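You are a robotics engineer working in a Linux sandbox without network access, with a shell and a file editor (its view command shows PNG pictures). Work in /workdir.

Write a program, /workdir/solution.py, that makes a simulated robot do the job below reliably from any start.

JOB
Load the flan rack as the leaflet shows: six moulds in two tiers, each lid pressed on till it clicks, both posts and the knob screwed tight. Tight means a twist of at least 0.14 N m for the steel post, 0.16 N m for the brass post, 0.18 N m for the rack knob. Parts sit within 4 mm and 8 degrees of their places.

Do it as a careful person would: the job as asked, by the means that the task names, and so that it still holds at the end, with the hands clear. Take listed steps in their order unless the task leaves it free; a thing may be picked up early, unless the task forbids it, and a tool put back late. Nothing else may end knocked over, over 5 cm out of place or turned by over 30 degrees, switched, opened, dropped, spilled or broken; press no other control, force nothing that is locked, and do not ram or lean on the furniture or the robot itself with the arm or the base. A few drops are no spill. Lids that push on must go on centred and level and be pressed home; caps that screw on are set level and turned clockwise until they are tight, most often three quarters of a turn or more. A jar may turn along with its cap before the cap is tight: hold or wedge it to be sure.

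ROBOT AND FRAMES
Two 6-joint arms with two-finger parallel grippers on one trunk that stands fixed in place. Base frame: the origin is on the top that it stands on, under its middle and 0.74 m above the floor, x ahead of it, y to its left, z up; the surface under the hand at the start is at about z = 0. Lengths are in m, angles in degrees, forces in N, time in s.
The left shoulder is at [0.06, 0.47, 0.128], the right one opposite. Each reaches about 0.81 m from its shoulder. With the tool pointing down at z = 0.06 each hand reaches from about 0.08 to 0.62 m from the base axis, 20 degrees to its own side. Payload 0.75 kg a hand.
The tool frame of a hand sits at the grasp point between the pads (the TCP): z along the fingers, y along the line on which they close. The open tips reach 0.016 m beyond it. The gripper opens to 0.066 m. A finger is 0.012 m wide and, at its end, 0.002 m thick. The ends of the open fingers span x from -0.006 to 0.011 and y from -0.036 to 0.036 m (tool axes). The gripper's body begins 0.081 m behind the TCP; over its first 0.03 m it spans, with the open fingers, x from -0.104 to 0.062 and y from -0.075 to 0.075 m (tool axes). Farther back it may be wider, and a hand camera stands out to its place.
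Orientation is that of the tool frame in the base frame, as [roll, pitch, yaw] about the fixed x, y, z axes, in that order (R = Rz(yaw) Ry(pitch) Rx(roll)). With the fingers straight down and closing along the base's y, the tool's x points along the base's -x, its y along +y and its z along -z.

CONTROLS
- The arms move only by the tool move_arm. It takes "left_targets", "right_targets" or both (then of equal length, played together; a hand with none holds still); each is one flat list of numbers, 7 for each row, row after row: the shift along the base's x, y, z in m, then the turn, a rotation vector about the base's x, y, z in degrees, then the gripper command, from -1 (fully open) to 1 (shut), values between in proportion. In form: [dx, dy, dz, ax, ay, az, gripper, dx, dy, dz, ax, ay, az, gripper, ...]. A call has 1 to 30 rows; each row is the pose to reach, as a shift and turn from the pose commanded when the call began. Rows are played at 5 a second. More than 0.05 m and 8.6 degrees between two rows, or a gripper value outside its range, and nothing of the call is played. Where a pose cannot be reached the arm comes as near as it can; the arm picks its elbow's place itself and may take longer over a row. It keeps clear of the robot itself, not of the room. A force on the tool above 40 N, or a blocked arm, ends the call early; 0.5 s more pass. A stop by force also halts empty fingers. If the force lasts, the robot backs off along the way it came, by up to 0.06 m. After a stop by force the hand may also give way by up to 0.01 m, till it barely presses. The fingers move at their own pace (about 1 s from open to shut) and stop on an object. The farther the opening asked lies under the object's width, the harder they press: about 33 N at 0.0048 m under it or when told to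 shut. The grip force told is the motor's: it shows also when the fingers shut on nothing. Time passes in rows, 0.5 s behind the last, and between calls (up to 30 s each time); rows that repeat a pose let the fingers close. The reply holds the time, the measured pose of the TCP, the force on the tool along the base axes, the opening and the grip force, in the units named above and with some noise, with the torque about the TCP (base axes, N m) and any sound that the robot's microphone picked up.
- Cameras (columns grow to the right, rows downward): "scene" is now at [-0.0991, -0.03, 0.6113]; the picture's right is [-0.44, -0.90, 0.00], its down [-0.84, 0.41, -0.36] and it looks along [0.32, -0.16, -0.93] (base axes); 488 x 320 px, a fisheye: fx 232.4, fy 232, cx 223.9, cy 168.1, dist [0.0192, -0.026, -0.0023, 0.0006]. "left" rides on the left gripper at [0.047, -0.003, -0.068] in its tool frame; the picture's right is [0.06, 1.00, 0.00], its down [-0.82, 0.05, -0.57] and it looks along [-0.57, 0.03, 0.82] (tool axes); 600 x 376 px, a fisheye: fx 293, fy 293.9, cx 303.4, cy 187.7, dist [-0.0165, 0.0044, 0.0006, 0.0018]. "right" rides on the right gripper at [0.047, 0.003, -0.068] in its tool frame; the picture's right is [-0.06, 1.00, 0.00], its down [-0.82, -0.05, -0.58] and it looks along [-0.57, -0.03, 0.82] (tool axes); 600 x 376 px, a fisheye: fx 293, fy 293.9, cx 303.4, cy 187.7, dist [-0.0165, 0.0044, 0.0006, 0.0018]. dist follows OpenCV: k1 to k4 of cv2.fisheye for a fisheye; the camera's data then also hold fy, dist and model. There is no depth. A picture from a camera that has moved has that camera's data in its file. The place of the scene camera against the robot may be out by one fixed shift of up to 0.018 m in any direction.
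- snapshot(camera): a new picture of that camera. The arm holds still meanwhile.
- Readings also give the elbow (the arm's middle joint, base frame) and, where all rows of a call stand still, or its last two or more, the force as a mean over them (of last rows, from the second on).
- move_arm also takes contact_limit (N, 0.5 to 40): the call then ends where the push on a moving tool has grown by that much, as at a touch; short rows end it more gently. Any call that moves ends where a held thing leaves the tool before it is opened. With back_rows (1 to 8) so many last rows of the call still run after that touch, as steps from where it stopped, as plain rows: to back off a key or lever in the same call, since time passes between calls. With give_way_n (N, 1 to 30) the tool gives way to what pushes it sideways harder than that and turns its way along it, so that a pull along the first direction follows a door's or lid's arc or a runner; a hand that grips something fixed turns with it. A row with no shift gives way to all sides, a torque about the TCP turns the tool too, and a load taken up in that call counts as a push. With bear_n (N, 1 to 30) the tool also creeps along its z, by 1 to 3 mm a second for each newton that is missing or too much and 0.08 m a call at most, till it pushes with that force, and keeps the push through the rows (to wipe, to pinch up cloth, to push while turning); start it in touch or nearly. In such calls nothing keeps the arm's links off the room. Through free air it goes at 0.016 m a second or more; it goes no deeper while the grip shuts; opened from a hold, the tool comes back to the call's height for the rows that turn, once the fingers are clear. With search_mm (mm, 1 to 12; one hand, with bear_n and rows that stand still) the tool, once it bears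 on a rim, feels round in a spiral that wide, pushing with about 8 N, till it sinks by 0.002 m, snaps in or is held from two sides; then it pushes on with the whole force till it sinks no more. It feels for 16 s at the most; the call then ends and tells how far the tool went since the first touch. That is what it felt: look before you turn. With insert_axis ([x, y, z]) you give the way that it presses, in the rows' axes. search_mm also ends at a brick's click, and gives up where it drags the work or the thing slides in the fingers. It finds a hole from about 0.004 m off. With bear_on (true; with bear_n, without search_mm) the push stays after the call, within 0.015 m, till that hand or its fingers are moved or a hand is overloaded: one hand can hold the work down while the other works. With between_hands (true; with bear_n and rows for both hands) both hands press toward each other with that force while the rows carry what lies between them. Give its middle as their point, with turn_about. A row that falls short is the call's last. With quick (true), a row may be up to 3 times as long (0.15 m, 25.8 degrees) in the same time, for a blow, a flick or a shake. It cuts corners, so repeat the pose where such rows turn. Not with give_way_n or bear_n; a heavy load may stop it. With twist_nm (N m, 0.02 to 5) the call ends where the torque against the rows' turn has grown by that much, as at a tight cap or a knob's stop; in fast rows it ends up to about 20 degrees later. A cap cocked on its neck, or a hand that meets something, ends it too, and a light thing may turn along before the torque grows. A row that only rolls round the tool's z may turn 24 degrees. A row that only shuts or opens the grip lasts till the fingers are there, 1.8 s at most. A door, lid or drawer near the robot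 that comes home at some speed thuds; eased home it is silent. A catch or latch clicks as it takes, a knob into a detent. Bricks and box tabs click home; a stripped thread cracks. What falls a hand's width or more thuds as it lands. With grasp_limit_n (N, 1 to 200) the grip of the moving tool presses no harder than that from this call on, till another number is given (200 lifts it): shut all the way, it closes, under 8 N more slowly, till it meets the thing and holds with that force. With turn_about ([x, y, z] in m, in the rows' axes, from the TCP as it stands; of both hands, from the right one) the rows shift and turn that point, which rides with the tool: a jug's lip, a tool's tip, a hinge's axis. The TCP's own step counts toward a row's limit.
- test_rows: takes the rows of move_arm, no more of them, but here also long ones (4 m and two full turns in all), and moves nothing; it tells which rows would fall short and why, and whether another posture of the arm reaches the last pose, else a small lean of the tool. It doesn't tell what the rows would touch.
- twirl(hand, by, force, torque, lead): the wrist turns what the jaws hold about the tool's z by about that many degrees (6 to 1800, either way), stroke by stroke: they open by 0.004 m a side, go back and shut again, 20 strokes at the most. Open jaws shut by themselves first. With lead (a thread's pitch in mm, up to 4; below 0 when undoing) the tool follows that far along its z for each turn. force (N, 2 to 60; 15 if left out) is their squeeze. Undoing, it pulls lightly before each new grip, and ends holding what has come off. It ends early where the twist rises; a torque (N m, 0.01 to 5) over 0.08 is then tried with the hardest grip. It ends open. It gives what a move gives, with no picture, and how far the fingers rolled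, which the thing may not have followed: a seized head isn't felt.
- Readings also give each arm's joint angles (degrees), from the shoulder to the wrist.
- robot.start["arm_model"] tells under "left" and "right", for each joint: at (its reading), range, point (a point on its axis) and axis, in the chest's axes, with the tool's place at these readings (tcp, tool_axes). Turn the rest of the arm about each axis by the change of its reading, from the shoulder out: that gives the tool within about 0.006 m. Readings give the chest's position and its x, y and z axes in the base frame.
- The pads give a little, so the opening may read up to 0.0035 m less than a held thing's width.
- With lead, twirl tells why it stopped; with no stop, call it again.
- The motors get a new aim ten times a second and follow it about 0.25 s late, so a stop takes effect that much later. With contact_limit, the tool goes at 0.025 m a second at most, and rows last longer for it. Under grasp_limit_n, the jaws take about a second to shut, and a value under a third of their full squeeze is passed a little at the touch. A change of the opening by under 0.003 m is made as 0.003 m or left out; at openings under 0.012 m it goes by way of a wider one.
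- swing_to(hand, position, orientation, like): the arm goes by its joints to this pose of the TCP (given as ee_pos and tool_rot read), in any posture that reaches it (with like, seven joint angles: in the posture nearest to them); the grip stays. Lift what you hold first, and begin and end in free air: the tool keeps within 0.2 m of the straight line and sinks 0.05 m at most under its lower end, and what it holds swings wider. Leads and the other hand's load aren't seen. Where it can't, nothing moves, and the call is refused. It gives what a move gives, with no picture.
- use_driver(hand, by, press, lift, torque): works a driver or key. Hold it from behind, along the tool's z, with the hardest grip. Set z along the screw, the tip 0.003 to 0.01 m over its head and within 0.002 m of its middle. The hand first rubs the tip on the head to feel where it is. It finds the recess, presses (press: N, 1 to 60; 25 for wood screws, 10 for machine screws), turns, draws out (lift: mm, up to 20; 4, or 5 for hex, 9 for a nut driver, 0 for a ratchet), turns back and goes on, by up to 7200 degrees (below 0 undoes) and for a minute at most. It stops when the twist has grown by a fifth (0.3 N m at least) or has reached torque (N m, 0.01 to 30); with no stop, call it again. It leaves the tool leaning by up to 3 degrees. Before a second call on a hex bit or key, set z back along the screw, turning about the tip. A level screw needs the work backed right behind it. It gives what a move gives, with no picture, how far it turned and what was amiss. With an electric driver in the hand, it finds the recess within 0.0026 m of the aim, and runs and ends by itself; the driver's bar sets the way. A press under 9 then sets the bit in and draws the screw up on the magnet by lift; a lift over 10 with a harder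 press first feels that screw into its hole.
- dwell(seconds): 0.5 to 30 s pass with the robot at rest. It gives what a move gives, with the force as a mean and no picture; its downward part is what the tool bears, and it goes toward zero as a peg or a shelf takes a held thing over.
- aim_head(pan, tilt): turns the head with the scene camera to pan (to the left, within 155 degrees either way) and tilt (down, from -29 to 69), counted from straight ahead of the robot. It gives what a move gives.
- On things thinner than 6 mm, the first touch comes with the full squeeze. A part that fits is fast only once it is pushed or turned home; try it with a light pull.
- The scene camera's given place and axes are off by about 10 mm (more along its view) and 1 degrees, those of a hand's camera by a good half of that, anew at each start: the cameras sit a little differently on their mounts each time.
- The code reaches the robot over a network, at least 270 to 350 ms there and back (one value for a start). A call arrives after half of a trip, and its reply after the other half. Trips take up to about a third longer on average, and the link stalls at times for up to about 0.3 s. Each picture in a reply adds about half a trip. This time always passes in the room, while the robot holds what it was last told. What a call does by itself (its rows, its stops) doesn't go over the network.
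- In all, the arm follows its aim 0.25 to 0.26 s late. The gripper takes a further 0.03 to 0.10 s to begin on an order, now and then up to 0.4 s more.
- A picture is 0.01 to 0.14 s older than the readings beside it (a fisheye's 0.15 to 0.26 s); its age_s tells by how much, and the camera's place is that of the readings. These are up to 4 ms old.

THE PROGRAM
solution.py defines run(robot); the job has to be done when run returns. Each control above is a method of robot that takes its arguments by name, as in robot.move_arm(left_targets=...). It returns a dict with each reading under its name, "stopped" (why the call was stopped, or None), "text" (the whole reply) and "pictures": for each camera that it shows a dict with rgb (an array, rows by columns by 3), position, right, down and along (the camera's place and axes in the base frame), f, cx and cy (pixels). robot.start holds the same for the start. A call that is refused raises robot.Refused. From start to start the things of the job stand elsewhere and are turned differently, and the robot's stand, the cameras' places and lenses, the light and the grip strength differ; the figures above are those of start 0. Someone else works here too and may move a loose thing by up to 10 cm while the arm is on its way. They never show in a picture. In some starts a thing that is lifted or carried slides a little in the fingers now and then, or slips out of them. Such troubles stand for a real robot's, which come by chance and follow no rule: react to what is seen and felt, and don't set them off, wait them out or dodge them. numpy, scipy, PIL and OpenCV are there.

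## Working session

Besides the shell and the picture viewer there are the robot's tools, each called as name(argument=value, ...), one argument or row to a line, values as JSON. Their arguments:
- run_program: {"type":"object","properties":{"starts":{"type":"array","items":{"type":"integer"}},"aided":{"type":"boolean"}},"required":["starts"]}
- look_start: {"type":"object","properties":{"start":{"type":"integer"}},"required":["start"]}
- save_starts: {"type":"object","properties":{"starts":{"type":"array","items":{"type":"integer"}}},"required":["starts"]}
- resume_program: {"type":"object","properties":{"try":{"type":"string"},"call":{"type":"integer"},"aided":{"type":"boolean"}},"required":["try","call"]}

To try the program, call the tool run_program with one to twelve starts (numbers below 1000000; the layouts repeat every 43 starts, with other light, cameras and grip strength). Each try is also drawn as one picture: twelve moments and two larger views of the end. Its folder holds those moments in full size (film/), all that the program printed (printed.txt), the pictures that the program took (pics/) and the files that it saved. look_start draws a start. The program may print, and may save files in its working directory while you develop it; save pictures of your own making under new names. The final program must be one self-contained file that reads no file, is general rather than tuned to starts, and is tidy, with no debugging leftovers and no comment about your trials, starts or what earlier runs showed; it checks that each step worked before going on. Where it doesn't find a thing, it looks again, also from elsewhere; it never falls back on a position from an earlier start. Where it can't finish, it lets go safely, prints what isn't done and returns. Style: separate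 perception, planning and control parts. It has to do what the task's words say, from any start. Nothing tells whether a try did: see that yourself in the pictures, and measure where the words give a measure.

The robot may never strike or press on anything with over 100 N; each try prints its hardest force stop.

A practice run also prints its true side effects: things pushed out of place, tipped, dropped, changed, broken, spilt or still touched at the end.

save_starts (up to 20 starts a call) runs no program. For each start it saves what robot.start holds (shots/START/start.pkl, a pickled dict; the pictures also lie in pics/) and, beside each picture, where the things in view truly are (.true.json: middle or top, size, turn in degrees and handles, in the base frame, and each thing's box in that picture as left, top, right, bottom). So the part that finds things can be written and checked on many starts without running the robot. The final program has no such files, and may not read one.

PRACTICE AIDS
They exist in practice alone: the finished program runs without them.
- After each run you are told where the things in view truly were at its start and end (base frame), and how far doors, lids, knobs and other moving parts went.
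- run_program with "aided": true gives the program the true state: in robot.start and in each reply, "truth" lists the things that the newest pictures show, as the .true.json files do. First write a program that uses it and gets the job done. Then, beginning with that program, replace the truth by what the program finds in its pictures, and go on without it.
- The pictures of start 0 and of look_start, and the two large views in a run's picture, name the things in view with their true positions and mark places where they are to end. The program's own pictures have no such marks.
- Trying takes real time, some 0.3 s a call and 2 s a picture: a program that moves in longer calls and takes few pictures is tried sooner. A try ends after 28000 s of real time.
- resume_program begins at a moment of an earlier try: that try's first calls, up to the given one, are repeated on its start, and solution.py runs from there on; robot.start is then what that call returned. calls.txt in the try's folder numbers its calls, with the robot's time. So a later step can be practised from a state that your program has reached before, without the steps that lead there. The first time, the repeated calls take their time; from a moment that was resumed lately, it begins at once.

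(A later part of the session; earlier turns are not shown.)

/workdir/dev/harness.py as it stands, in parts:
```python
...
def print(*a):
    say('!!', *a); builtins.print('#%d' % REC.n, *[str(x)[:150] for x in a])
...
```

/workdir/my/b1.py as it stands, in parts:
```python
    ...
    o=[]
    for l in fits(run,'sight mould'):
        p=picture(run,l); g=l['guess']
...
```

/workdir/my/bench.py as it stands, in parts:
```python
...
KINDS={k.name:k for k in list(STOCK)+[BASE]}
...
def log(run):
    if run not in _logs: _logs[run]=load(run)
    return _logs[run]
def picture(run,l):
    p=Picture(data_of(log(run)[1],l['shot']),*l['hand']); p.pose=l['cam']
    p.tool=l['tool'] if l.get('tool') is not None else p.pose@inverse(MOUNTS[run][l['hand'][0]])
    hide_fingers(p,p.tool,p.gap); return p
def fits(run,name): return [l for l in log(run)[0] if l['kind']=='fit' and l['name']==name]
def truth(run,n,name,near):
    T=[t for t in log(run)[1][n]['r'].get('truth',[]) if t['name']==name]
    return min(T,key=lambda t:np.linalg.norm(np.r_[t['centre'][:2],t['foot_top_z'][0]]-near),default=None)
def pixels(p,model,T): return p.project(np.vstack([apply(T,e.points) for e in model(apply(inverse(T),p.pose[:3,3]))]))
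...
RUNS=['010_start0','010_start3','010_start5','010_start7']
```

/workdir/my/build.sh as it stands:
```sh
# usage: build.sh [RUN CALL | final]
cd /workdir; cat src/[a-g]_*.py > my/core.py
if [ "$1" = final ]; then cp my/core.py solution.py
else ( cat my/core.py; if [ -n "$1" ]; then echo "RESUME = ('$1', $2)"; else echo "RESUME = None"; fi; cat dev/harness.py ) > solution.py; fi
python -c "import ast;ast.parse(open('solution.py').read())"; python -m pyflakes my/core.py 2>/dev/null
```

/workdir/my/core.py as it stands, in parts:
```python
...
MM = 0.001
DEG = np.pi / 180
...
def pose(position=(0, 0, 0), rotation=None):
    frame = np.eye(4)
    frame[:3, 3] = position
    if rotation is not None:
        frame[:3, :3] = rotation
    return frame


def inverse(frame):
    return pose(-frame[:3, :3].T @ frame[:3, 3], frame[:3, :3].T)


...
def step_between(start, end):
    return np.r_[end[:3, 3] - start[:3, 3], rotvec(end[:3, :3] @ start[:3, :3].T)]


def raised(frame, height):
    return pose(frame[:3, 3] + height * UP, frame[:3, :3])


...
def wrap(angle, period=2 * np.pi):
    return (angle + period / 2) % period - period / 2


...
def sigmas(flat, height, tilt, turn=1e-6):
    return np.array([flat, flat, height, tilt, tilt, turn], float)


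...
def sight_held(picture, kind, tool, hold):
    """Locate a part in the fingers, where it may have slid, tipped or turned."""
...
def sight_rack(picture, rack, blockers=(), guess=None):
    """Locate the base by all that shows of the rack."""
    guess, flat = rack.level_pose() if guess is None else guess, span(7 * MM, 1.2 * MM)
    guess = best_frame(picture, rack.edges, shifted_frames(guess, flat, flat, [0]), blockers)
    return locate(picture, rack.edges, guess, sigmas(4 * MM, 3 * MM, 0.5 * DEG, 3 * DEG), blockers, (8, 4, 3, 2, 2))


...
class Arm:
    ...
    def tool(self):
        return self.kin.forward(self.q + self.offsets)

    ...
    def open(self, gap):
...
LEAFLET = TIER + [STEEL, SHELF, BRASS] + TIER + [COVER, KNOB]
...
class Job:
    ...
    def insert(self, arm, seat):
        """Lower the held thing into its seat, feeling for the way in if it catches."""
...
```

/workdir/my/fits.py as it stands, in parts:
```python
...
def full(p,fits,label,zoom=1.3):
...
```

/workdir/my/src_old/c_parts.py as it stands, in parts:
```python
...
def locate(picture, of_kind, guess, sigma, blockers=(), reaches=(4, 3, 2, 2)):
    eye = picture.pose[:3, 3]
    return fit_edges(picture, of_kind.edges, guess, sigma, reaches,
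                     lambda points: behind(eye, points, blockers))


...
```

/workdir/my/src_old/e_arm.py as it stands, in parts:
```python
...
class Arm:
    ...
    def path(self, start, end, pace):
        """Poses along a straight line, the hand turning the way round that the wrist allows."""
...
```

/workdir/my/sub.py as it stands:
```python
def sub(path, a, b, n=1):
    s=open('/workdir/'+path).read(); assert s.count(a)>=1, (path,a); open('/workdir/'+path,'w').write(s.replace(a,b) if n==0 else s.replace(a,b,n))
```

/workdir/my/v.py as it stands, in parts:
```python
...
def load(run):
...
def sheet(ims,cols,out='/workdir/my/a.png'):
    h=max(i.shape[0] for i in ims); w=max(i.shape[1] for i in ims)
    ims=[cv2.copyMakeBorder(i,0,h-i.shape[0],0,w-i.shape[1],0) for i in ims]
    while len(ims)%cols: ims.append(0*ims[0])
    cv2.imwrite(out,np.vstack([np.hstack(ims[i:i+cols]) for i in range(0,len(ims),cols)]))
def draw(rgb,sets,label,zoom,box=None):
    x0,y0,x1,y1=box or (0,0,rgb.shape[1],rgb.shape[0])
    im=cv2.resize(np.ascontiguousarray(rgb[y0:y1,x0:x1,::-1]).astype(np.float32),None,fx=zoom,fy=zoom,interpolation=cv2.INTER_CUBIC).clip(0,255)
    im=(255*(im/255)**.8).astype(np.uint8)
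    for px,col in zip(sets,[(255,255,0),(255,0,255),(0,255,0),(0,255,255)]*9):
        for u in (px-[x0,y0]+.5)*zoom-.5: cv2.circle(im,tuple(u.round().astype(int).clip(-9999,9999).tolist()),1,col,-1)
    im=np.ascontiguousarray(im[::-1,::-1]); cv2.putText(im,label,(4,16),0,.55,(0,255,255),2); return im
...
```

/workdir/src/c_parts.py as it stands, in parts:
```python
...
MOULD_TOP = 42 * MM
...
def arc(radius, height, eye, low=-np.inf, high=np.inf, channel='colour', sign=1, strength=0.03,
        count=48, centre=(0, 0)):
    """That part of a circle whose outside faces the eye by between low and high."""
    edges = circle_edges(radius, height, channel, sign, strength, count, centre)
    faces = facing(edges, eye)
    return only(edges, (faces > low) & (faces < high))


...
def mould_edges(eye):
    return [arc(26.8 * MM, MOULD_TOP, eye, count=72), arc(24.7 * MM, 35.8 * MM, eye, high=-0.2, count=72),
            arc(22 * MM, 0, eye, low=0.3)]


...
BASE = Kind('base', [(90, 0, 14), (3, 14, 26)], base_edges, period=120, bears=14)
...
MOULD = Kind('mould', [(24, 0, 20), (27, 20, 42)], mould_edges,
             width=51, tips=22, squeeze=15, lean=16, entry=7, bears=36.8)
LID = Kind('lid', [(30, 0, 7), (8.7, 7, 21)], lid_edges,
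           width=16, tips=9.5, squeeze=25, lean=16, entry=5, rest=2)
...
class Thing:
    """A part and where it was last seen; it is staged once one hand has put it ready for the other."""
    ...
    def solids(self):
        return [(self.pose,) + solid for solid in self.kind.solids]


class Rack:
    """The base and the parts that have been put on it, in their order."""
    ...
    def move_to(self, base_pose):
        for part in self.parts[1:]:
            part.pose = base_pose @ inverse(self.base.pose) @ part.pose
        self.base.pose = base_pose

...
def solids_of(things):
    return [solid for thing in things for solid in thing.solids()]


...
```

```bash
cd /workdir && cat dev/harness.py; cat my/v.py my/z.py my/t.sh my/lids.py
```

```text
# ---- dev harness ----
import pickle, traceback, os, time, re, builtins
LOGF = TRACE = None
def _load(run):
    out = []
    with open('/workdir/runs/%s/log.pkl' % run, 'rb') as f:
        while True:
            try: x = pickle.load(f)
            except Exception: break
            out.append(x)
    files = sorted((f for f in os.listdir('/workdir/runs/%s/pics' % run) if f.endswith('.png') and not f.startswith('000')), key=lambda f: int(f.split('_')[0]))
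    shots = [p for x in out if x['kind'] == 'call' for p in ((x.get('r') or {}).get('pictures') or {}).values() if 'path' not in p]
    for p, f in zip(shots[::-1], files[::-1]): p['path'] = '/workdir/runs/%s/pics/%s' % (run, f)
    return out
def _unpack(r):
    if not r.get('pictures'): return r
    return dict(r, pictures={k: p if 'rgb' in p else dict(p, rgb=cv2.imread(p['path'])[..., ::-1]) for k, p in r['pictures'].items()})
def note(kind, **kw):
    if kind == 'call' and kw.get('r') and kw['r'].get('pictures'):
        kw['r'] = dict(kw['r'], pictures={k: {a: b for a, b in p.items() if a != 'rgb'} for k, p in kw['r']['pictures'].items()})
    if LOGF: pickle.dump(dict(kind=kind, **kw), LOGF); LOGF.flush()
def say(*a):
    if TRACE:
        builtins.print('#%d' % REC.n, *['%.2f' % x if isinstance(x, (float, np.floating)) else x for x in a], file=TRACE, flush=True)
def print(*a):
    say('!!', *a); builtins.print('#%d' % REC.n, *[str(x)[:150] for x in a])
_PLAIN = re.compile(r"^(t|(left|right)_[a-z_ ]+|chest \w+|head pan, tilt|(left|right) joints allow.*?):")
class Recorder:
    def __init__(s, robot, past=(), start=None):
        s.robot, s.past, s.n, s.truth, s.t = robot, list(past), 0, [], 0
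        s.start = start or robot.start
        s.Refused = getattr(robot, 'Refused', Exception)
        note('start', r=s.start, n=0)
    def __getattr__(s, name):
        def call(**kw):
            s.n += 1
            if s.past:
                l = s.past.pop(0)
                assert l['name'] == name, ('replay differs', s.n, l['name'], name)
                if l.get('refused'):
                    note('call', name=name, kw=kw, refused=l['refused'], n=s.n); raise s.Refused(l['refused'])
                r = _unpack(l['r'])
            else:
                try: r = getattr(s.robot, name)(**kw)
                except s.Refused as e:
                    note('call', name=name, kw=kw, refused=str(e), n=s.n); say('   REFUSED', name, str(e)[:300]); raise
            ex = [l for l in r['text'].split('\n') if l.strip() and not _PLAIN.match(l)] if name != 'snapshot' else []
            if ex: say('     >', name, ' | '.join(ex)[:400])
            note('call', name=name, kw=kw, r=r, n=s.n); s.last = r; s.t = r.get('t', s.t)
            if r.get('truth'): s.truth = r['truth']
            return r
        return call
_fit_edges, _LASTFIT = fit_edges, [None]
def fit_edges(picture, model, guess, sigma, reaches, covered=None):
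    f = _fit_edges(picture, model, guess, sigma, reaches, covered); _LASTFIT[0] = (model, covered, f); return f
def _traced(name, guess_of):
    inner = globals()[name]
    def outer(picture, *a, **kw):
        f = inner(picture, *a, **kw); model, covered, _ = _LASTFIT[0]
        P = np.vstack([apply(f.pose, e.points) for e in model(apply(inverse(f.pose), picture.pose[:3, 3]))])
        if covered: P = P[~covered(P)]
        label, guess = guess_of(*a, **kw); d = step_between(guess, f.pose)
        note('fit', n=REC.n, name=name + ' ' + label, fit=tuple(f), guess=guess, cam=picture.pose.copy(), shot=getattr(picture, 'shot', None), pixels=picture.project(P).astype(np.float32), hand=(picture.camera, picture.joints, picture.gap), tool=getattr(picture, 'tool', None), blockers=[x for x in list(a) + list(kw.values()) if isinstance(x, list)], parts=[(t.kind.name, t.pose.copy()) for t in JOB[0].rack.parts])
        say('    ', name, label, 'shot', getattr(picture, 'shot', None), 'sup', f.support, f.matches, 'd', d[:3] / MM, d[3:] / DEG)
        return f
    globals()[name] = outer
_traced('sight', lambda kind, guess, *a, **k: (kind.name, guess))
_traced('sight_held', lambda kind, tool, hold: (kind.name, tool @ hold))
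_traced('sight_rack', lambda rack, *a, **k: ('rack', rack.base.pose))
def _after(cls, name, fn, before=None):
    inner = getattr(cls, name)
    def outer(self, *a, **kw):
        if before: before(self, *a, **kw)
        r = inner(self, *a, **kw)
        if fn: fn(self, r, *a, **kw)
        return r
    setattr(cls, name, outer)
_TRUE = {'mould': 'flan mould', 'lid': 'mould lid', 'shelf': 'rack shelf', 'cover': 'rack cover', 'steel post': 'steel post', 'base': 'flan rack base'}
def _true(thing):
    T = [t for t in REC.truth if t['name'] == _TRUE.get(thing.kind.name)]
    return min(T, key=lambda t: np.linalg.norm(np.r_[t['centre'][:2], t['foot_top_z'][0]] - thing.position), default=None)
def _true_text(job, thing):
    t, b = _true(thing), _true(job.rack.base)
    if not t: return ''
    s = 'true %s z %.1f tilt %s yaw %s' % (np.array(t['centre'][:2]) / MM, t['foot_top_z'][0] / MM, t['tilt'], t['yaw'])
    if b and job.rack.bears(thing):
        d = np.array(t['centre'][:2]) - b['centre'][:2]
        s += ' r %.1f ang %.1f dyaw %.1f base %s %s' % (np.hypot(*d) / MM, wrap(np.arctan2(d[1], d[0]) - (b['yaw'] + 30) * DEG, 120 * DEG) / DEG, wrap((t['yaw'] - b['yaw']) * DEG, thing.kind.period or 7) / DEG, np.array(b['centre'][:2]) / MM, b['yaw'])
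    return s
def _move_text(m): return '%s %s at %s lean %.0f yaw %.0f cost %.0f' % (m.arm.side, m.thing.kind.name, m.thing.position / MM, tilt_of(-m.grasp) / DEG, tool_yaw(m.thing.pose @ m.grasp) / DEG, m.cost)
JOB = []
_after(Job, 'work', None, JOB.append)
_after(Arm, 'look', lambda s, p: (setattr(p, 'shot', REC.n), setattr(p, 'tool', s.tool)))
_after(Arm, 'settle', lambda s, r, target, *a, **k: say('     settle', step_between(target, s.tool)[:3] / MM, 'elbow %.0f' % (s.q[2] / DEG), 'bias', s.bias / DEG))
_after(Arm, 'shut', lambda s, r, *a: say('     shut gap', s.gap / MM, 'N', s.squeeze))
_after(Arm, 'roll', lambda s, r, angle: say('       roll %.0f twist' % (angle / DEG), s.twist, 'F', np.array(REC.last[s.side + '_contact_force'])))
_after(Arm, 'press', lambda s, r, force, *a, **k: say('     press', force, k, 'z', s.tool[2, 3] / MM))
_after(Job, 'step', None, lambda s: say('=== t %.0f cpu %.0f' % (REC.t, time.process_time()), s.undone()[0], len(s.undone())))
_after(Job, 'choose', lambda s, r, kind, target: say('  choose', _move_text(r[0]), 'spot', None if r[1] is None else r[1][:2, 3] / MM, 'seat', target[:3, 3] / MM))
_after(Job, 'take', lambda s, r, *a: say('  took', _move_text(r), _true_text(s, r.thing)))
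_after(Job, 'insert', lambda s, r, arm, seat: say('  inserted', step_between(s.rack.base.pose @ seat, arm.tool @ arm.hold)[:3] / MM, arm.sounds))
_after(Job, 'inspect', lambda s, r, arm, thing, seat: say('  placed', _true_text(s, thing)))
_after(Job, 'regrip', lambda s, r, arm, thing, h, sq: say('   regrip h', r / MM, 'N', sq, _true_text(s, thing), '| plate', _true_text(s, [p for p in s.rack.parts if p.kind.period][-1])))
_after(Job, 'note_stock', lambda s, r, p: (say('  stock', '; '.join('%s %s' % (t.kind.name, (t.position / MM).round()) for t in s.loose), 'base', s.rack.base.position / MM, yaw_of(s.rack.base.pose) / DEG, 'offsets', *[a.offsets / DEG for a in s.arms]), note('stock', n=REC.n, ground=s.ground.__dict__, loose=[(t.kind.name, t.pose) for t in s.loose])))
np.set_printoptions(precision=1, suppress=True, linewidth=200, sign=' ')
_job = run
def run(robot):
    global REC, LOGF, TRACE
    cv2.setNumThreads(1)
    LOGF, TRACE = open('log.pkl', 'wb'), open('trace.txt', 'w')
    past, start = (), None
    if RESUME:
        L = _load(RESUME[0])
        past, start = [l for l in L if l['kind'] == 'call'][:RESUME[1]], L[0]['r']
    REC = Recorder(robot, past, start)
    try: _job(REC)
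    except Exception: say(traceback.format_exc()); builtins.print(traceback.format_exc()[-600:])
    finally:
        say('end t %.0f cpu %.0f' % (REC.t, time.process_time())); LOGF.close(); TRACE.close()
"""v.py RUN shots [cols zoom [x0,y0,x1,y1]] : pictures (turned upright) with the fitted edges."""
import os,sys,pickle,cv2,numpy as np
sys.path.insert(0,'/workdir/my')
def load(run):
    out=[]
    with open('/workdir/runs/%s/log.pkl'%run,'rb') as f:
        while True:
            try: x=pickle.load(f)
            except Exception: break
            out.append(x)
    files = sorted((f for f in os.listdir('/workdir/runs/%s/pics' % run) if f.endswith('.png') and not f.startswith('000')), key=lambda f: int(f.split('_')[0]))
    shots = [p for x in out if x['kind'] == 'call' for p in ((x.get('r') or {}).get('pictures') or {}).values() if 'path' not in p]
    for p, f in zip(shots[::-1], files[::-1]): p['path'] = '/workdir/runs/%s/pics/%s' % (run, f)
    return out,{l['n']:l for l in out if l['kind']=='call'}
def data_of(C,n):
    p=list(C[n]['r']['pictures'].values())[0]
    return dict(p,rgb=cv2.imread(p['path'])[...,::-1])
def sheet(ims,cols,out='/workdir/my/a.png'):
    h=max(i.shape[0] for i in ims); w=max(i.shape[1] for i in ims)
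    ims=[cv2.copyMakeBorder(i,0,h-i.shape[0],0,w-i.shape[1],0) for i in ims]
    while len(ims)%cols: ims.append(0*ims[0])
    cv2.imwrite(out,np.vstack([np.hstack(ims[i:i+cols]) for i in range(0,len(ims),cols)]))
def draw(rgb,sets,label,zoom,box=None):
    x0,y0,x1,y1=box or (0,0,rgb.shape[1],rgb.shape[0])
    im=cv2.resize(np.ascontiguousarray(rgb[y0:y1,x0:x1,::-1]).astype(np.float32),None,fx=zoom,fy=zoom,interpolation=cv2.INTER_CUBIC).clip(0,255)
    im=(255*(im/255)**.8).astype(np.uint8)
    for px,col in zip(sets,[(255,255,0),(255,0,255),(0,255,0),(0,255,255)]*9):
        for u in (px-[x0,y0]+.5)*zoom-.5: cv2.circle(im,tuple(u.round().astype(int).clip(-9999,9999).tolist()),1,col,-1)
    im=np.ascontiguousarray(im[::-1,::-1]); cv2.putText(im,label,(4,16),0,.55,(0,255,255),2); return im
if __name__=='__main__':
    a=sys.argv; ims=[]; zoom=float(a[4]) if len(a)>4 else 1.1; box=tuple(map(int,a[5].split(','))) if len(a)>5 else None; logs={}
    for item in a[2].split(','):
        run,n=(a[1]+item.split(':')[0],item.split(':')[1]) if ':' in item else (a[1],item)
        bare=n.endswith('b'); n=int(n.rstrip('b'))
        if run not in logs: logs[run]=load(run)
        L,C=logs[run]; F=[] if bare else [l for l in L if l['kind']=='fit' and l['shot']==n]
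        ims.append(draw(data_of(C,n)['rgb'],[l['pixels'] for l in F],item+' '+' '.join('%.2f'%l['fit'][1] for l in F),zoom,box))
    sheet(ims,int(a[3]) if len(a)>3 else 3)
"""z.py RUNPREFIX items name-filter [cols zoom half]: crops round the fitted things; item suffix b = bare"""
import sys; sys.path.insert(0,'/workdir/my')
from v import *
a=sys.argv; ims=[]; zoom=float(a[5]) if len(a)>5 else 3; half=int(a[6]) if len(a)>6 else 75; logs={}
for item in a[2].split(','):
    run,n=a[1]+item.split(':')[0],item.split(':')[1]; bare=n.endswith('b'); n=int(n.rstrip('b'))
    if run not in logs: logs[run]=load(run)
    L,C=logs[run]; F=[l for l in L if l['kind']=='fit' and l['shot']==n and a[3] in l['name']]
    px=F[0]['pixels']; c=((px.min(0)+px.max(0))/2).astype(int); c=np.clip(c,half,[600-half,376-half])
    ims.append(draw(data_of(C,n)['rgb'],[] if bare else [px],item+' %.2f'%F[0]['fit'][1],zoom,(c[0]-half,c[1]-half,c[0]+half,c[1]+half)))
sheet(ims,int(a[4]) if len(a)>4 else 4)
# t.sh RUN FROM TO : trace between two calls, rolls folded
awk -v a=$2 -v b=$3 '{n=substr($1,2)+0} n>=a&&n<=b' /workdir/runs/$1/trace.txt | awk '/ roll /{printf "%s%s/%s ", (r?"":"      "), $3,$5; r=1; next} {if(r)print ""; r=0; print}' | sed 's/  */ /g; s/\[ /[/g' | cut -c1-${4:-200}
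import sys,re; sys.path.insert(0,'/workdir/my')
from v import *
np.set_printoptions(precision=1,suppress=True,linewidth=200)
for run in sys.argv[1:]:
    L,C=load(run)
    for n,l in C.items():
        kw=l['kw']
        if kw.get('bear_n')==14:
            side='left' if 'left_targets' in kw else 'right'; o=[]
            for m in range(n-2,n+3):
                if m>n and 'bear_n' not in C[m]['kw']: break
                r=C[m]['r']; p=np.array(r[side+'_ee_pos']); T=r['truth']
                lid=min([t for t in T if t['name']=='mould lid'],key=lambda t:np.linalg.norm(t['centre']-p))
                ms=[t for t in T if t['name']=='flan mould']
                if not ms: o.append('?'); continue
                mo=min(ms,key=lambda t:np.linalg.norm(t['centre']-p+[0,0,.03]))
                d=(np.array(lid['centre'])-mo['centre'])*1000
                o.append('(%d %d z%d t%d/%d F%.0f%s)'%(round(d[0]),round(d[1]),round((lid['foot_top_z'][0]-mo['foot_top_z'][0])*1000),lid['tilt'],mo['tilt'],r[side+'_contact_force'][2],' SNAP' if r.get('heard') else ''))
            print(run[4:],n,side[0],'z%.0f'%(p[2]*1000),*o)
```

View /workdir/start0/pics/000_scene.png

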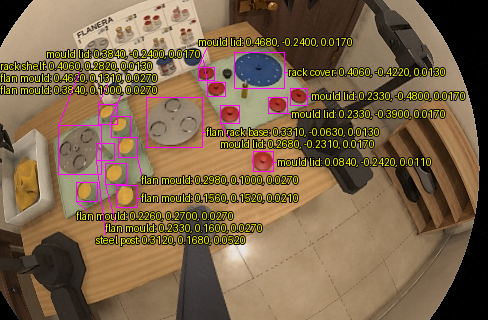

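```bash
cd /workdir && ls -la --time-style=full-iso runs/010_start*/trace.txt runs/010_start*/pics/000_left.png | awk '{print $6,$7,$9}' | cut -c1-80; cat > my/yaws.py <<'E'
import sys; sys.path.insert(0,'/workdir/my')
from v import *
L,C=load(sys.argv[1]); a,b=int(sys.argv[2]),int(sys.argv[3]); names=sys.argv[4].split(',') if len(sys.argv)>4 else ['flan rack base','rack shelf','steel post','rack cover']
last={}
for n,l in C.items():
    if not a<=n<=b or not l.get('r'): continue
    o=[]
    for t in l['r'].get('truth',[]):
        if t['name'] in names:
            v=(round(t['centre'][0]*1e3),round(t['centre'][1]*1e3),round(t['foot_top_z'][0]*1e3),t['tilt'],t['yaw'])
            if t['name'] not in last or max(abs(np.subtract(v,last[t['name']])))>1: o.append('%s %s'%(t['name'][-5:],v)); last[t['name']]=v
    if o: print(n,l['name'][:4],{k:v for k,v in l['kw'].items() if k in('bear_n','search_mm')} or '',*o)
E
python my/yaws.py 010_start0 600 935 'flan rack base,rack shelf,steel post' | tail -32
```

```text
1970-01-01 00:00:00.000000000 runs/010_start0/pics/000_left.png
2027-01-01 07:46:01.560156729 runs/010_start0/trace.txt
1970-01-01 00:00:00.000000000 runs/010_start3/pics/000_left.png
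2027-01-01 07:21:20.095745790 runs/010_start3/trace.txt
1970-01-01 00:00:00.000000000 runs/010_start5/pics/000_left.png
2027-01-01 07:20:30.222651486 runs/010_start5/trace.txt
1970-01-01 00:00:00.000000000 runs/010_start7/pics/000_left.png
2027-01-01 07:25:02.434659902 runs/010_start7/trace.txt
600 move   base (341, -78, 0, 0, 176.0) shelf (341, -77, 82, 0, 176.0)  post (341, -78, 14, 0, -178.0)
760 move {'bear_n': 30} shelf (341, -77, 82, 0, 178.0)  post (341, -78, 14, 0, -176.0)
822 move {'bear_n': 30} shelf (341, -77, 82, 0, -179.0)  post (341, -78, 14, 0, -174.0)
```

```bash
cd /workdir && python my/yaws.py 010_start0 936 965 ; sh my/t.sh 010_start0 940 965 220
```

```text
936 move   base (341, -78, 0, 0, 176.0) shelf (341, -77, 82, 0, -178.0) cover (406, -422, 6, 0, -90.0)  post (341, -78, 14, 0, -173.0)
942 move  cover (406, -423, 27, 0, -90.0)
943 move  cover (340, -78, 187, 1, -28.0)
945 move  cover (339, -81, 175, 1, -28.0)
946 move  cover (343, -79, 181, 1, -28.0)
947 move  cover (341, -79, 182, 0, -28.0)
948 move  cover (341, -78, 159, 1, -27.0)
949 move {'bear_n': 8, 'search_mm': 4} cover (340, -79, 151, 1, -40.0)
951 move  cover (341, -79, 153, 0, -40.0)
#941 shut gap 21.20 N 32.70
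#942 took right cover at [408.7 -421.6 6.1] lean 0 yaw 9 cost 6 true [406. -423.] z 27.0 tilt 0 yaw -90.0
#944 sight_held cover shot 944 sup 0.65 82 d [-0.4 -0. -0.3] [0.3 0.2 -0.1]
#947 settle [-0.3 -0.7 1.5] elbow 57 bias [0.1 -1.3 -0.4 0.1 0.2 0.1]
#949 > move_arm the right tool went since the first touch: [-0.0005, -0.0018, -0.001]
#949 press 8 {'search_mm': 4} z 173.31
#949 inserted [-0.5 -1.4 -1.2] []
#954 sight cover shot 954 sup 0.64 125 d [-0.2 -0.2 -0.4] [-0.9 -0. -11.8]
#954 !! Trouble: the cover does not sit in its place.
```

```bash
cd /workdir && cat my/stiff.py | head -40; python my/stiff.py 2>&1 | tail -12; cat > my/tw.py <<'E'
import sys; sys.path.insert(0,'/workdir/my')
from bench import *
for run in sys.argv[1:]:
    L,C=log(run); rows=[]; last=None
    for n,l in C.items():
        kw=l['kw']; r=l.get('r')
        if not r or l['name']!='move_arm': continue
        side='left' if 'left_targets' in kw else 'right'
        R=np.array(kw[side+'_targets']).reshape(-1,7)
        T=[t for t in r['truth'] if t['name']=='steel post']
        if not T: continue
        if np.abs(R[:,:3]).max()==0 and abs(R[-1,5])>3 and R[-1,6]>.99 and abs(T[0]['centre'][2]-r[side+'_ee_pos'][2])<.03:
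            tw=-np.array(r[side+'_wrist_torque'])@Rotation.from_euler('xyz',r[side+'_tool_rot'],degrees=True).as_matrix()[:,2]
            rows.append('%d:%.0f/%.2f'%(n,0 if last is None else wrap((last-T[0]['yaw'])*DEG)/DEG,tw))
        last=T[0]['yaw']
    print(run,*rows[-11:])
E
python my/tw.py 010_start0 010_start3 010_start5 010_start7
```

```text
import sys,pickle; sys.path.insert(0,'dev')
from kin import *
np.set_printoptions(precision=3,suppress=True,linewidth=200,sign=' ')
for run in sys.argv[1:]:
  L=pickle.load(open(run+'/log.pkl','rb'))
  for h in ('right',):
    K=Kin(L[0]['r'],h); rows=[]; qp=None
    for l in L:
        if l['kind'] in('go','swing') and l['h']==h:
            if l.get('g',-1)!=-1: break
            r=l['r']; q=qread(r,h); p=np.array(r[h+'_ee_pos']); R=R_of(r[h+'_tool_rot'])
            qc=K.ik(l['p'],l['R'],q); qr=K.ik(p,R,q); J=K.jac(qr)
            tau=J.T@np.r_[r[h+'_contact_force'],r[h+'_wrist_torque']]
            _,_,pts,axs=K.chain(qr)
            lev=lambda P:np.cross(axs,P-pts)@np.array([0,0,-1.])
            if qp is not None: rows.append((np.degrees(qr-qc),tau,lev(pts[2]),lev(pts[4]),lev(p),np.degrees(qr-qp)))
            qp=qr
    E,T,A,B,C,DQ=map(np.array,zip(*rows))
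    for j in range(6):
        X=np.c_[T[:,j],np.ones(len(E))]
        c=np.linalg.lstsq(X,E[:,j],rcond=None)[0]; res=(E[:,j]-X@c).std()
        X2=np.c_[T[:,j],C[:,j]-0.0]
        c2=np.linalg.lstsq(X2,E[:,j],rcond=None)[0]; res2=(E[:,j]-X2@c2).std()
        m=np.abs(DQ[:,j])>0.5
        X3=np.c_[-np.sign(DQ[m,j]),np.ones(m.sum())]; c3=np.linalg.lstsq(X3,E[m,j],rcond=None)[0]
        print(run[-1],j,'deg/Nm,const',c,round(res,3),'| deg/Nm, deg/m',c2,round(res2,3),'| f,c',c3,(E[m,j]-X3@c3).std().round(3),'lever',C[:,j].mean().round(3))
010_start0 406:53/0.10 420:54/0.09 421:53/0.13 422:54/0.13 423:54/0.13 424:54/0.10 425:51/0.30 439:10/0.36 440:1/0.39 441:0/0.38 442:0/0.36
010_start3
010_start5
010_start7 368:54/0.10 369:54/0.08 370:54/0.04 371:54/0.12 372:53/0.06 384:53/0.10 385:54/0.02 386:42/0.26 387:2/0.24 388:0/0.27 389:0/0.33
```

```bash
cd /workdir && python my/stiff.py runs/004_start1 2>&1 | tail -6; cat > my/pr.py <<'E'
import sys; sys.path.insert(0,'/workdir/my')
from bench import *
run=sys.argv[1]; L,C=log(run)
for n in map(int,sys.argv[2:]):
    l=C[n]; kw=l['kw']; r=l['r']; side='left' if 'left_targets' in kw or kw.get('hand')=='left' else 'right'
    print(n,l['name'][:4],kw.get('bear_n'),'p',np.array(r[side+'_ee_pos'])*1e3,'rot',np.array(r[side+'_tool_rot']),'F',np.array(r[side+'_contact_force']),'T',r[side+'_wrist_torque'],r.get('heard') or '')
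E
python my/pr.py 010_start0 756 757 758 759 760 761; python my/lids.py 010_start0 010_start7 | cut -c1-170
```

```text
1 0 deg/Nm,const [ 0.377  0.007] 0.154 | deg/Nm, deg/m [ 0.376  0.   ] 0.154 | f,c [ 0.206  0.025] 0.06 lever 0.0
1 1 deg/Nm,const [-0.082  0.922] 0.503 | deg/Nm, deg/m [-0.079  1.974] 0.508 | f,c [ 0.608  1.068] 0.188 lever 0.465
1 2 deg/Nm,const [ 0.169  0.488] 0.193 | deg/Nm, deg/m [ 0.17   1.723] 0.189 | f,c [ 0.513  0.59 ] 0.214 lever 0.283
1 3 deg/Nm,const [ 0.065 -0.06 ] 0.11 | deg/Nm, deg/m [ 0.11   3.316] 0.104 | f,c [ 0.082 -0.033] 0.13 lever 0.001
1 4 deg/Nm,const [-0.048  0.102] 0.189 | deg/Nm, deg/m [-0.03   0.484] 0.189 | f,c [ 0.135  0.009] 0.182 lever -0.006
1 5 deg/Nm,const [ 3.31   0.117] 0.163 | deg/Nm, deg/m [    3.225  5978.356] 0.164 | f,c [ 0.417  0.025] 0.158 lever 0.0
756 move None p [ 390.5 -112.9  154.6] rot [ 176.5   -2.6 -164.7] F [-2.2 -1.8 -2.5] T [-0.05, -0.03, 0.09] 
757 move None p [ 391.5 -112.8  148. ] rot [ 176.7   -2.1 -165.3] F [-0.1 -1.   3.9] T [0.07, 0.0, 0.08] 
758 move 14 p [ 391.8 -113.   147. ] rot [ 176.3   -1.2 -165.4] F [  1.6   1.3  16.7] T [-0.43, 0.2, 0.03] 
759 move 22 p [ 392.1 -112.7  147.1] rot [ 175.8   -0.3 -165.5] F [ 0.3 -0.1 25. ] T [-0.69, 0.36, 0.01] 
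760 move 30 p [ 393.2 -111.3  147.4] rot [ 175.3    0.5 -165.3] F [  1.    0.5  33.2] T [-1.05, 0.55, 0.08] 
761 swin None p [ 392.6 -110.7  148.6] rot [ 175.2    0.5 -165.3] F [-1.9 -0.6  0.8] T [-0.04, -0.03, 0.01] 
start0 210 r z79 (-4 0 z45 t1/0 F-0) (-4 0 z41 t1/0 F9) (-4 1 z39 t4/0 F13) (-4 1 z36 t6/1 F24) (-4 1 z36 t6/1 F32)
start0 267 r z76 (-1 -1 z46 t0/0 F-1) (-1 -1 z42 t1/2 F7) (1 0 z38 t0/0 F15) (0 0 z37 t1/0 F24 SNAP)
start0 291 r z76 (-3 0 z42 t1/0 F-1) (-1 0 z42 t1/1 F3) (0 0 z37 t1/1 F18 SNAP)
start0 315 r z75 (-1 0 z45 t1/0 F-4) (0 0 z38 t0/0 F6) (0 0 z37 t0/0 F15 SNAP)
start0 758 r z147 (0 -1 z43 t2/0 F-2) (1 0 z38 t2/0 F4) (0 0 z37 t2/0 F17) (1 0 z37 t3/0 F25) (1 -1 z37 t4/1 F33)
start0 820 r z147 (0 0 z44 t2/0 F-3) (0 0 z38 t2/0 F6) (1 0 z37 t2/0 F16) (0 0 z37 t3/1 F26) (0 -1 z37 t4/1 F34)
start0 882 r z146 (-1 -1 z44 t1/0 F-4) (0 0 z38 t1/0 F6) (0 0 z38 t2/0 F15) (0 0 z37 t1/1 F26 SNAP)
start0 903 r z146 (-1 -1 z46 t1/0 F2) (0 -1 z42 t0/2 F8) (1 0 z38 t1/0 F16) (0 -1 z37 t1/1 F27 SNAP)
start0 924 r z146 (0 -1 z46 t1/0 F-3) (0 0 z38 t1/0 F6) (0 0 z37 t1/0 F17 SNAP)
start7 143 r z81 (-1 4 z47 t1/0 F-2) (0 3 z42 t1/0 F6) (-1 3 z40 t2/0 F16) (-1 4 z40 t2/0 F23) (0 4 z40 t2/0 F30)
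start7 204 r z76 (-1 1 z45 t1/0 F-2) (1 1 z38 t1/0 F3) (0 1 z38 t1/0 F15) (0 0 z37 t1/0 F24 SNAP)
start7 229 r z76 (0 -1 z44 t0/0 F-4) (0 0 z38 t1/0 F3) (0 0 z37 t1/0 F15 SNAP)
start7 255 r z77 (2 1 z44 t8/0 F-1) (1 2 z35 t8/0 F4) (0 1 z36 t3/2 F14 SNAP)
```

```bash
cd /workdir && python - <<'E'
import sys; sys.path.insert(0,'my')
from sub import sub
sub('src/c_parts.py',"""    return [arc(26.8 * MM, MOULD_TOP, eye, count=72), arc(24.7 * MM, 35.8 * MM, eye, high=-0.2, count=72),
            arc(22 * MM, 0, eye, low=0.3)]""","""    return [arc(26.5 * MM, MOULD_TOP, eye, channel='yellow', sign=-1, strength=0.04, count=72)]""")
E
sh my/build.sh; cat > my/b2.py <<'E'
import sys,re; sys.path.insert(0,'/workdir/my')
from bench import *
def steps(run):
    return [(int(m[1]),19-int(m[2])+('tighten' in m[0])) for m in (re.match(r'#(\d+) === .* (\d+)$',l.strip()) for l in open('/workdir/runs/%s/trace.txt'%run)) if m]
def chain(run,verbose=True):
    L,C=log(run); S=steps(run); F=[l for l in L if l['kind']=='fit']; rack=None; out=[]; offs={}
    for l in F:
        if l['name']!='sight_rack rack' or l['shot']!=l['n']: continue
        n=l['n']; placed=[k for m,k in S if m<n][-1]-(19-len(LEAFLET))
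        rack=Rack(Thing(BASE,l['guess'].copy())); rack.level=0.0
        for k,kind in enumerate(LEAFLET[:placed]):
            rack.parts.append(Thing(kind,rack.base.pose@rack.seat(kind)@pose(offs.get(k,(0,0,0)))))
        if placed>=len(LEAFLET): continue
        kind=LEAFLET[placed]; seat=rack.seat(kind); p=picture(run,l); same=[f for f in F if f['shot']==n and f is not l]
        if not same: continue
        o=same[0]
        yield n,placed,kind,rack,seat,p,o,offs
def tr(run,n,name,T):
    t=truth(run,n,name,T[:3,3]); return np.r_[t['centre'][:2],t['foot_top_z'][0]] if t else np.full(3,np.nan)
if __name__=='__main__':
  E={}
  for run in RUNS:
    for n,placed,kind,rack,seat,p,o,offs in chain(run):
        if o['name']=='sight mould':
            f=sight_rack(p,rack,Thing(MOULD,rack.base.pose@seat).solids()); rack.move_to(f.pose); place=rack.base.pose@seat
            g=locate(p,MOULD.edges,place,sigmas(1.5*MM,.2*MM,.2*DEG),solids_of(rack.parts[1:]),(6,4,2,2)); off=inverse(place)@g.pose; offs[placed]=off[:3,3]*[1,1,0]
            print(run[-1],n,'insp rack %.2f mould %.2f'%(f.support,g.support),off[:3,3]/MM)
        elif o['name']=='sight_held lid':
            h=sight_held(p,LID,p.tool,inverse(p.tool)@o['guess'])
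            f=sight_rack(p,rack,Thing(LID,h.pose).solids()); rack.move_to(f.pose); place=rack.base.pose@seat
            t=tr(run,n,'mould lid',h.pose)-tr(run,n,'flan mould',raised(place,-MOULD.bears))-[0,0,MOULD.bears]
            e=(h.pose[:3,3]-place[:3,3]-t)/MM; E.setdefault('lid',[]).append(e)
            print(run[-1],n,'LID %.2f rack %.2f %d'%(h.support,f.support,f.matches),'err',e,'spread',f.spread[:3]/MM,f.spread[3:]/DEG,'old',(o['fit'][0][:3,3]-(fits(run,'sight_rack rack')[[x['n'] for x in fits(run,'sight_rack rack')].index(n)]['fit'][0]@seat)[:3,3]-t)/MM)
  for k,e in E.items(): print(k,np.nanmean(e,0),np.nanstd(e,0))
E
python my/b2.py 2>&1 | cut -c1-150
```

```text
0 92 insp rack 0.89 mould 0.71 [-0.9 -0.6  0.1]
0 148 insp rack 0.85 mould 0.67 [-0.2 -0.1  0. ]
0 172 insp rack 0.74 mould 0.78 [-0.6  0.2  0.3]
0 191 insp rack 0.74 mould 0.60 [-1.6  1.3 -0. ]
0 203 LID 0.74 rack 0.60 89 err [ 0.2 -0.8  0.8] spread [ 0.1  0.1  0.1] [ 0.1  0.1  0.1] old [ 1.5 -0.1 -1.1]
0 263 LID 0.72 rack 0.64 88 err [-1.3  1.3  0.5] spread [ 0.1  0.1  0.1] [ 0.1  0.1  0.1] old [-0.   2.1 -1. ]
0 284 LID 0.69 rack 0.61 92 err [ 1.   0.8 -0.1] spread [ 0.2  0.3  0.1] [ 0.2  0.1  0.4] old [ 0.7  0.5  0.3]
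0 308 LID 0.84 rack 0.94 80 err [ 1.4 -1.6 -0.1] spread [ 0.1  0.1  0.1] [ 0.2  0.2  0.4] old [ 1.5 -1.7 -0.1]
0 674 insp rack 0.64 mould 0.60 [-0.8 -0.1  0. ]
0 701 insp rack 0.63 mould 0.64 [-0.3 -0.   0. ]
0 742 insp rack 0.65 mould 0.51 [-0.7  0.6  0.1]
0 754 LID 0.62 rack 0.59 128 err [ 0.8  0.5  1.6] spread [ 0.2  0.1  0.1] [ 0.   0.1  0.1] old [ 1.6  1.8  1.4]
0 815 LID 0.68 rack 0.50 108 err [ 1.3 -0.1  1.8] spread [ 0.2  0.1  0.1] [ 0.1  0.1  0.1] old [ 2.   0.8  1.2]
0 875 LID 0.72 rack 0.56 120 err [ 2.1  0.6  1.4] spread [ 0.2  0.1  0.1] [ 0.   0.1  0.1] old [ 2.8  1.9  1.2]
0 900 LID 0.67 rack 0.69 88 err [ 1.2  1.6 -0.4] spread [ 0.1  0.2  0.1] [ 0.1  0.1  0.1] old [ 0.   1.5  0. ]
0 921 LID 0.78 rack 0.59 110 err [ 0.8  1.1  0.4] spread [ 0.3  0.2  0.1] [ 0.1  0.2  0.2] old [ 1.5  0.1  1.1]
3 77 insp rack 0.78 mould 0.54 [ 0.2  0.4 -0.1]
3 119 insp rack 0.60 mould 0.81 [-0.4  0.   0.1]
3 146 insp rack 0.70 mould 0.62 [ 0.1  0.4  0.1]
3 159 LID 0.56 rack 0.81 63 err [ 0.4 -0.5  0.3] spread [ 0.1  0.3  0.1] [ 0.3  0.2  0.7] old [-0.1 -0.   0.4]
3 218 LID 0.61 rack 0.73 71 err [ 0.2 -0.4  1. ] spread [ 0.1  0.1  0.2] [ 0.1  0.1  0.1] old [-0.5  1.3  0.9]
3 281 LID 0.62 rack 0.78 61 err [ 0.6  0.6  1.6] spread [ 0.1  0.2  0.2] [ 0.1  0.2  0.1] old [ 0.2  2.2  1.3]
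3 338 LID 0.59 rack 0.78 62 err [ 0.3  0.1 -0. ] spread [ 0.1  0.1  0.2] [ 0.1  0.2  0.1] old [-0.1  1.7 -0.2]
3 365 LID 0.72 rack 0.55 100 err [ 0.5 -0.1 -1.2] spread [ 0.1  0.1  0.1] [ 0.2  0.2  0.2] old [ 1.7 -0.  -0.9]
3 426 LID 0.67 rack 0.55 101 err [ 0.6  1.3 -1.1] spread [ 0.1  0.1  0.1] [ 0.2  0.2  0.2] old [ 2.2  1.3 -0.7]
3 450 LID 0.62 rack 0.63 105 err [ 0.7  0.5 -0.5] spread [ 0.1  0.1  0.1] [ 0.2  0.1  0.2] old [ 0.9  2.1 -1. ]
5 75 insp rack 0.86 mould 0.81 [-0.1  0.4  0.2]
5 117 insp rack 0.64 mould 0.74 [-0.1  0.8  0.1]
5 139 insp rack 0.59 mould 0.79 [ 1.   1.5 -0. ]
5 151 LID 0.58 rack 0.96 48 err [ 0.5 -1.   0. ] spread [ 0.1  0.4  0.2] [ 0.5  0.3  0.8] old [ 1.2 -1.3 -0.1]
5 210 LID 0.66 rack 0.87 46 err [-1.5 -1.3 19.5] spread [ 0.4  0.2  0.2] [ 0.3  0.4  0.8] old [-0.9 -0.8 18.8]
5 268 LID 0.61 rack 0.47 61 err [-2.9  2.7 14.8] spread [ 0.2  0.1  0.2] [ 0.1  0.2  0.2] old [-1.4  2.3 14.3]
5 327 LID 0.64 rack 0.60 75 err [  0.8   2.1  16.9] spread [ 0.1  0.1  0.2] [ 0.2  0.1  0.4] old [  2.6   0.7  17.7]
5 388 LID 0.69 rack 0.55 67 err [  0.1   0.7  23. ] spread [ 0.2  0.1  0.3] [ 0.2  0.2  0.4] old [ 2.1 -0.3 23.1]
5 449 LID 0.58 rack 0.50 63 err [  0.5   1.2  22.9] spread [ 0.1  0.1  0.2] [ 0.2  0.2  0.4] old [  2.    0.5  22.3]
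7 78 insp rack 0.87 mould 0.67 [-0.4 -0.6 -0. ]
7 100 insp rack 0.72 mould 0.64 [-0.   0.4  0.2]
7 124 insp rack 0.68 mould 0.56 [-1.4  1.   0.2]
7 136 LID 0.59 rack 0.59 70 err [-1.8 -1.3 -0.8] spread [ 0.1  0.1  0.2] [ 0.2  0.1  0.4] old [ 0.1  1.2 -1. ]
7 197 LID 0.58 rack 0.60 87 err [ 0.3  0.9 -0.6] spread [ 0.1  0.1  0.1] [ 0.1  0.2  0.1] old [ 0.5  2.   0. ]
7 222 LID 0.67 rack 0.80 63 err [ 0.8  0.7 -1.2] spread [ 0.2  0.2  0.1] [ 0.3  0.2  0.5] old [-0.6  1.3 -2. ]
7 248 LID 0.49 rack 0.63 106 err [ 0.4 -1.4 -5. ] spread [ 0.1  0.1  0.1] [ 0.1  0.2  0.2] old [ 0.2 -1.4 -4.4]
lid [ 0.3  0.3  3.7] [ 1.   1.1  7.9]
```

```bash
cd /workdir && cat > my/b3.py <<'E'
import sys,re; sys.path.insert(0,'/workdir/my')
from bench import *
for run in RUNS:
    for l in log(run)[0]:
        if l['kind']!='fit' or not l['name'].startswith('sight_held') or 'lid' in l['name']: continue
        kind=KINDS[l['name'][11:]]; p=picture(run,l); hold=inverse(p.tool)@l['guess']
        near=locate(p,kind.edges,l['guess'],sigmas(2*MM,2*MM,2*DEG,2*DEG if kind.period else 1e-6),reaches=(6,4,3,2,2))
        f=sight_held(p,kind,p.tool,hold); R=p.tool[:3,:3].T
        def d(f): s=step_between(l['guess'],f.pose); return '%.2f %3d %s %s'%(f.support,f.matches,R@s[:3]/MM,(R@s[3:]/DEG)[:2])
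        if kind is not MOULD or abs(near.support-f.support)>.1 or np.abs(step_between(near.pose,f.pose)[:3]).max()>1.5*MM or near.support<.5 or l['n']<130: print(run[-1],l['n'],l['hand'][0][0],kind.name[:5],'near',d(near),'| wide',d(f))
E
python my/b3.py 2>&1 | cut -c1-150
```

```text
0 64 l mould near 0.57  27 [ 0.8 -0.3  0.8] [-0.   0.1] | wide 0.44  21 [ 0.7  0.4  2.6] [-0.6  0.5]
0 81 r mould near 0.48  22 [ 0.2  2.   0.3] [-2.6  0.4] | wide 0.46  21 [ 2.  -0.   0.4] [ 0.2  2.4]
0 138 r mould near 0.57  27 [ 1.   0.1 -1.6] [-2.   1.1] | wide 0.58  25 [ 5.6  0.1 -4.8] [-0.1  5. ]
0 161 l mould near 0.45  21 [-0.3  0.3  3. ] [-0.3  1.6] | wide 0.73  32 [-0.7 -0.2 -5. ] [ 0.3 -0.3]
0 332 l steel near 0.74  53 [-1.8 -0.1 -1. ] [ 0.1 -0. ] | wide 0.78  56 [-1.8 -0.1 -0.9] [ 0.1 -0. ]
0 351 r steel near 0.65  50 [ 0.1 -0.  -0.2] [ 0.   0.6] | wide 0.66  50 [ 0.1 -0.  -0.2] [ 0.   0.6]
0 459 l shelf near 0.61  96 [-0.7 -0.2  0.3] [ 0.2 -0.5] | wide 0.61  95 [-0.7 -0.3  0.3] [ 0.2 -0.5]
0 484 r brass near 0.67  46 [-0.7  0.3 -0.3] [-0.4  0.1] | wide 0.72  50 [-0.7  0.3 -0.3] [-0.4  0.1]
0 649 l mould near 0.47  23 [-0.7 -0.2  1.3] [-0.2  0.3] | wide 0.47  23 [ 1.2 -0.2  2.5] [-0.2  2.9]
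0 666 r mould near 0.56  25 [ 0.1  0.4  0.6] [ 0.1  0.3] | wide 0.44  20 [-2.5 -0.1  1.9] [ 0.9 -2. ]
0 690 l mould near 0.65  31 [-1.2 -0.3  1.3] [ 0.3 -0. ] | wide 0.64  32 [-3.6  0.1  3.1] [-0.3 -2.1]
0 716 l mould near 0.63  31 [-0.3 -1.3  0.8] [ 1.4  0.4] | wide 0.58  29 [-0.1  0.4  1.9] [-0.8  1. ]
0 944 r cover near 0.72  92 [ 0.1  0.3  0.3] [-0.3 -0.2] | wide 0.65  82 [ 0.2  0.4  0.3] [-0.3 -0.2]
3 70 r mould near 0.48  22 [ 1.4 -1.  -0.4] [ 1.  -0.1] | wide 0.43  20 [ 1.4 -1.  -0.4] [ 1.  -0.1]
3 91 l mould near 0.44  21 [-0.1  0.1  2.4] [-0.1  1.1] | wide 0.42  20 [ 0.1  0.2  2.4] [-0.2  1.2]
3 108 r mould near 0.67  32 [ 0.1  0.7  0.3] [-1.2  0.2] | wide 0.69  33 [ 0.5  0.4  0.1] [-0.3  0.5]
5 64 l mould near 0.51  23 [ 0.1 -1.2  0.9] [ 1.   1.5] | wide 0.42  19 [ 1.  -1.1  0.5] [ 0.9  2.3]
5 86 l mould near 0.35  16 [-0.5  0.9  2. ] [-1.7  1.1] | wide 0.39  18 [ 1.5  0.3  1.4] [-1.1  3.1]
5 107 r mould near 0.49  24 [ 0.4 -0.5  0.3] [ 0.7  0.5] | wide 0.53  26 [ 1.3  0.   0.2] [ 0.1  1.5]
5 130 l mould near 0.55  26 [ 0.3  1.1  0.8] [-1.8  1.2] | wide 0.44  21 [ 0.   1.1  1. ] [-1.7  0.8]
7 70 r mould near 0.00   0 [ 0.  0.  0.] [ 0.  0.] | wide 0.48  23 [ 3.9 -0.1  2.4] [ 0.3  2.6]
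7 92 l mould near 0.67  31 [-0.6 -0.4  0.7] [ 0.1 -0. ] | wide 0.61  28 [-2.  -0.1  1.6] [-0.5 -1.1]
7 113 l mould near 0.55  26 [-1.1 -1.4  2.2] [ 1.3  0.1] | wide 0.55  26 [-0.2 -0.2  2.9] [-0.   1.3]
7 272 l steel near 0.74  56 [-0.9  0.2 -0.6] [-0.4  0.4] | wide 0.72  55 [-0.9  0.2 -0.6] [-0.4  0.4]
7 294 r steel near 0.68  44 [-1.  -0.1  0.7] [ 0.6  0.2] | wide 0.65  43 [-1.  -0.2  0.8] [ 0.6  0.3]
7 409 l shelf near 0.66 119 [ 0.1 -0.3  0.3] [-0.3 -0.3] | wide 0.66 118 [ 0.1 -0.2  0.3] [-0.3 -0.3]
7 437 r brass near 0.74  45 [ 1.  -0.1 -2.7] [ 0.9  0.3] | wide 0.42  37 [-7.3 -2.7  7.7] [  2.3 -21.6]
```

```bash
cd /workdir && cat > my/b4.py <<'E'
import sys,re; sys.path.insert(0,'/workdir/my')
from bench import *
ims=[]
for it in sys.argv[1].split(','):
    run='010_start'+it.split(':')[0]; n=int(it.split(':')[1])
    l=[l for l in fits(run,'sight_held mould') if l['n']==n][0]; p=picture(run,l)
    f=sight_held(p,MOULD,p.tool,inverse(p.tool)@l['guess'])
    px=pixels(p,MOULD.edges,f.pose)[::2]
    ims.append(draw(p.rgb,[px],it+' %.2f'%f.support,1.7,(160,60,450,330)))
sheet(ims,3)
E
python my/b4.py 5:86,7:70,0:649
```

```text
(no output)
```

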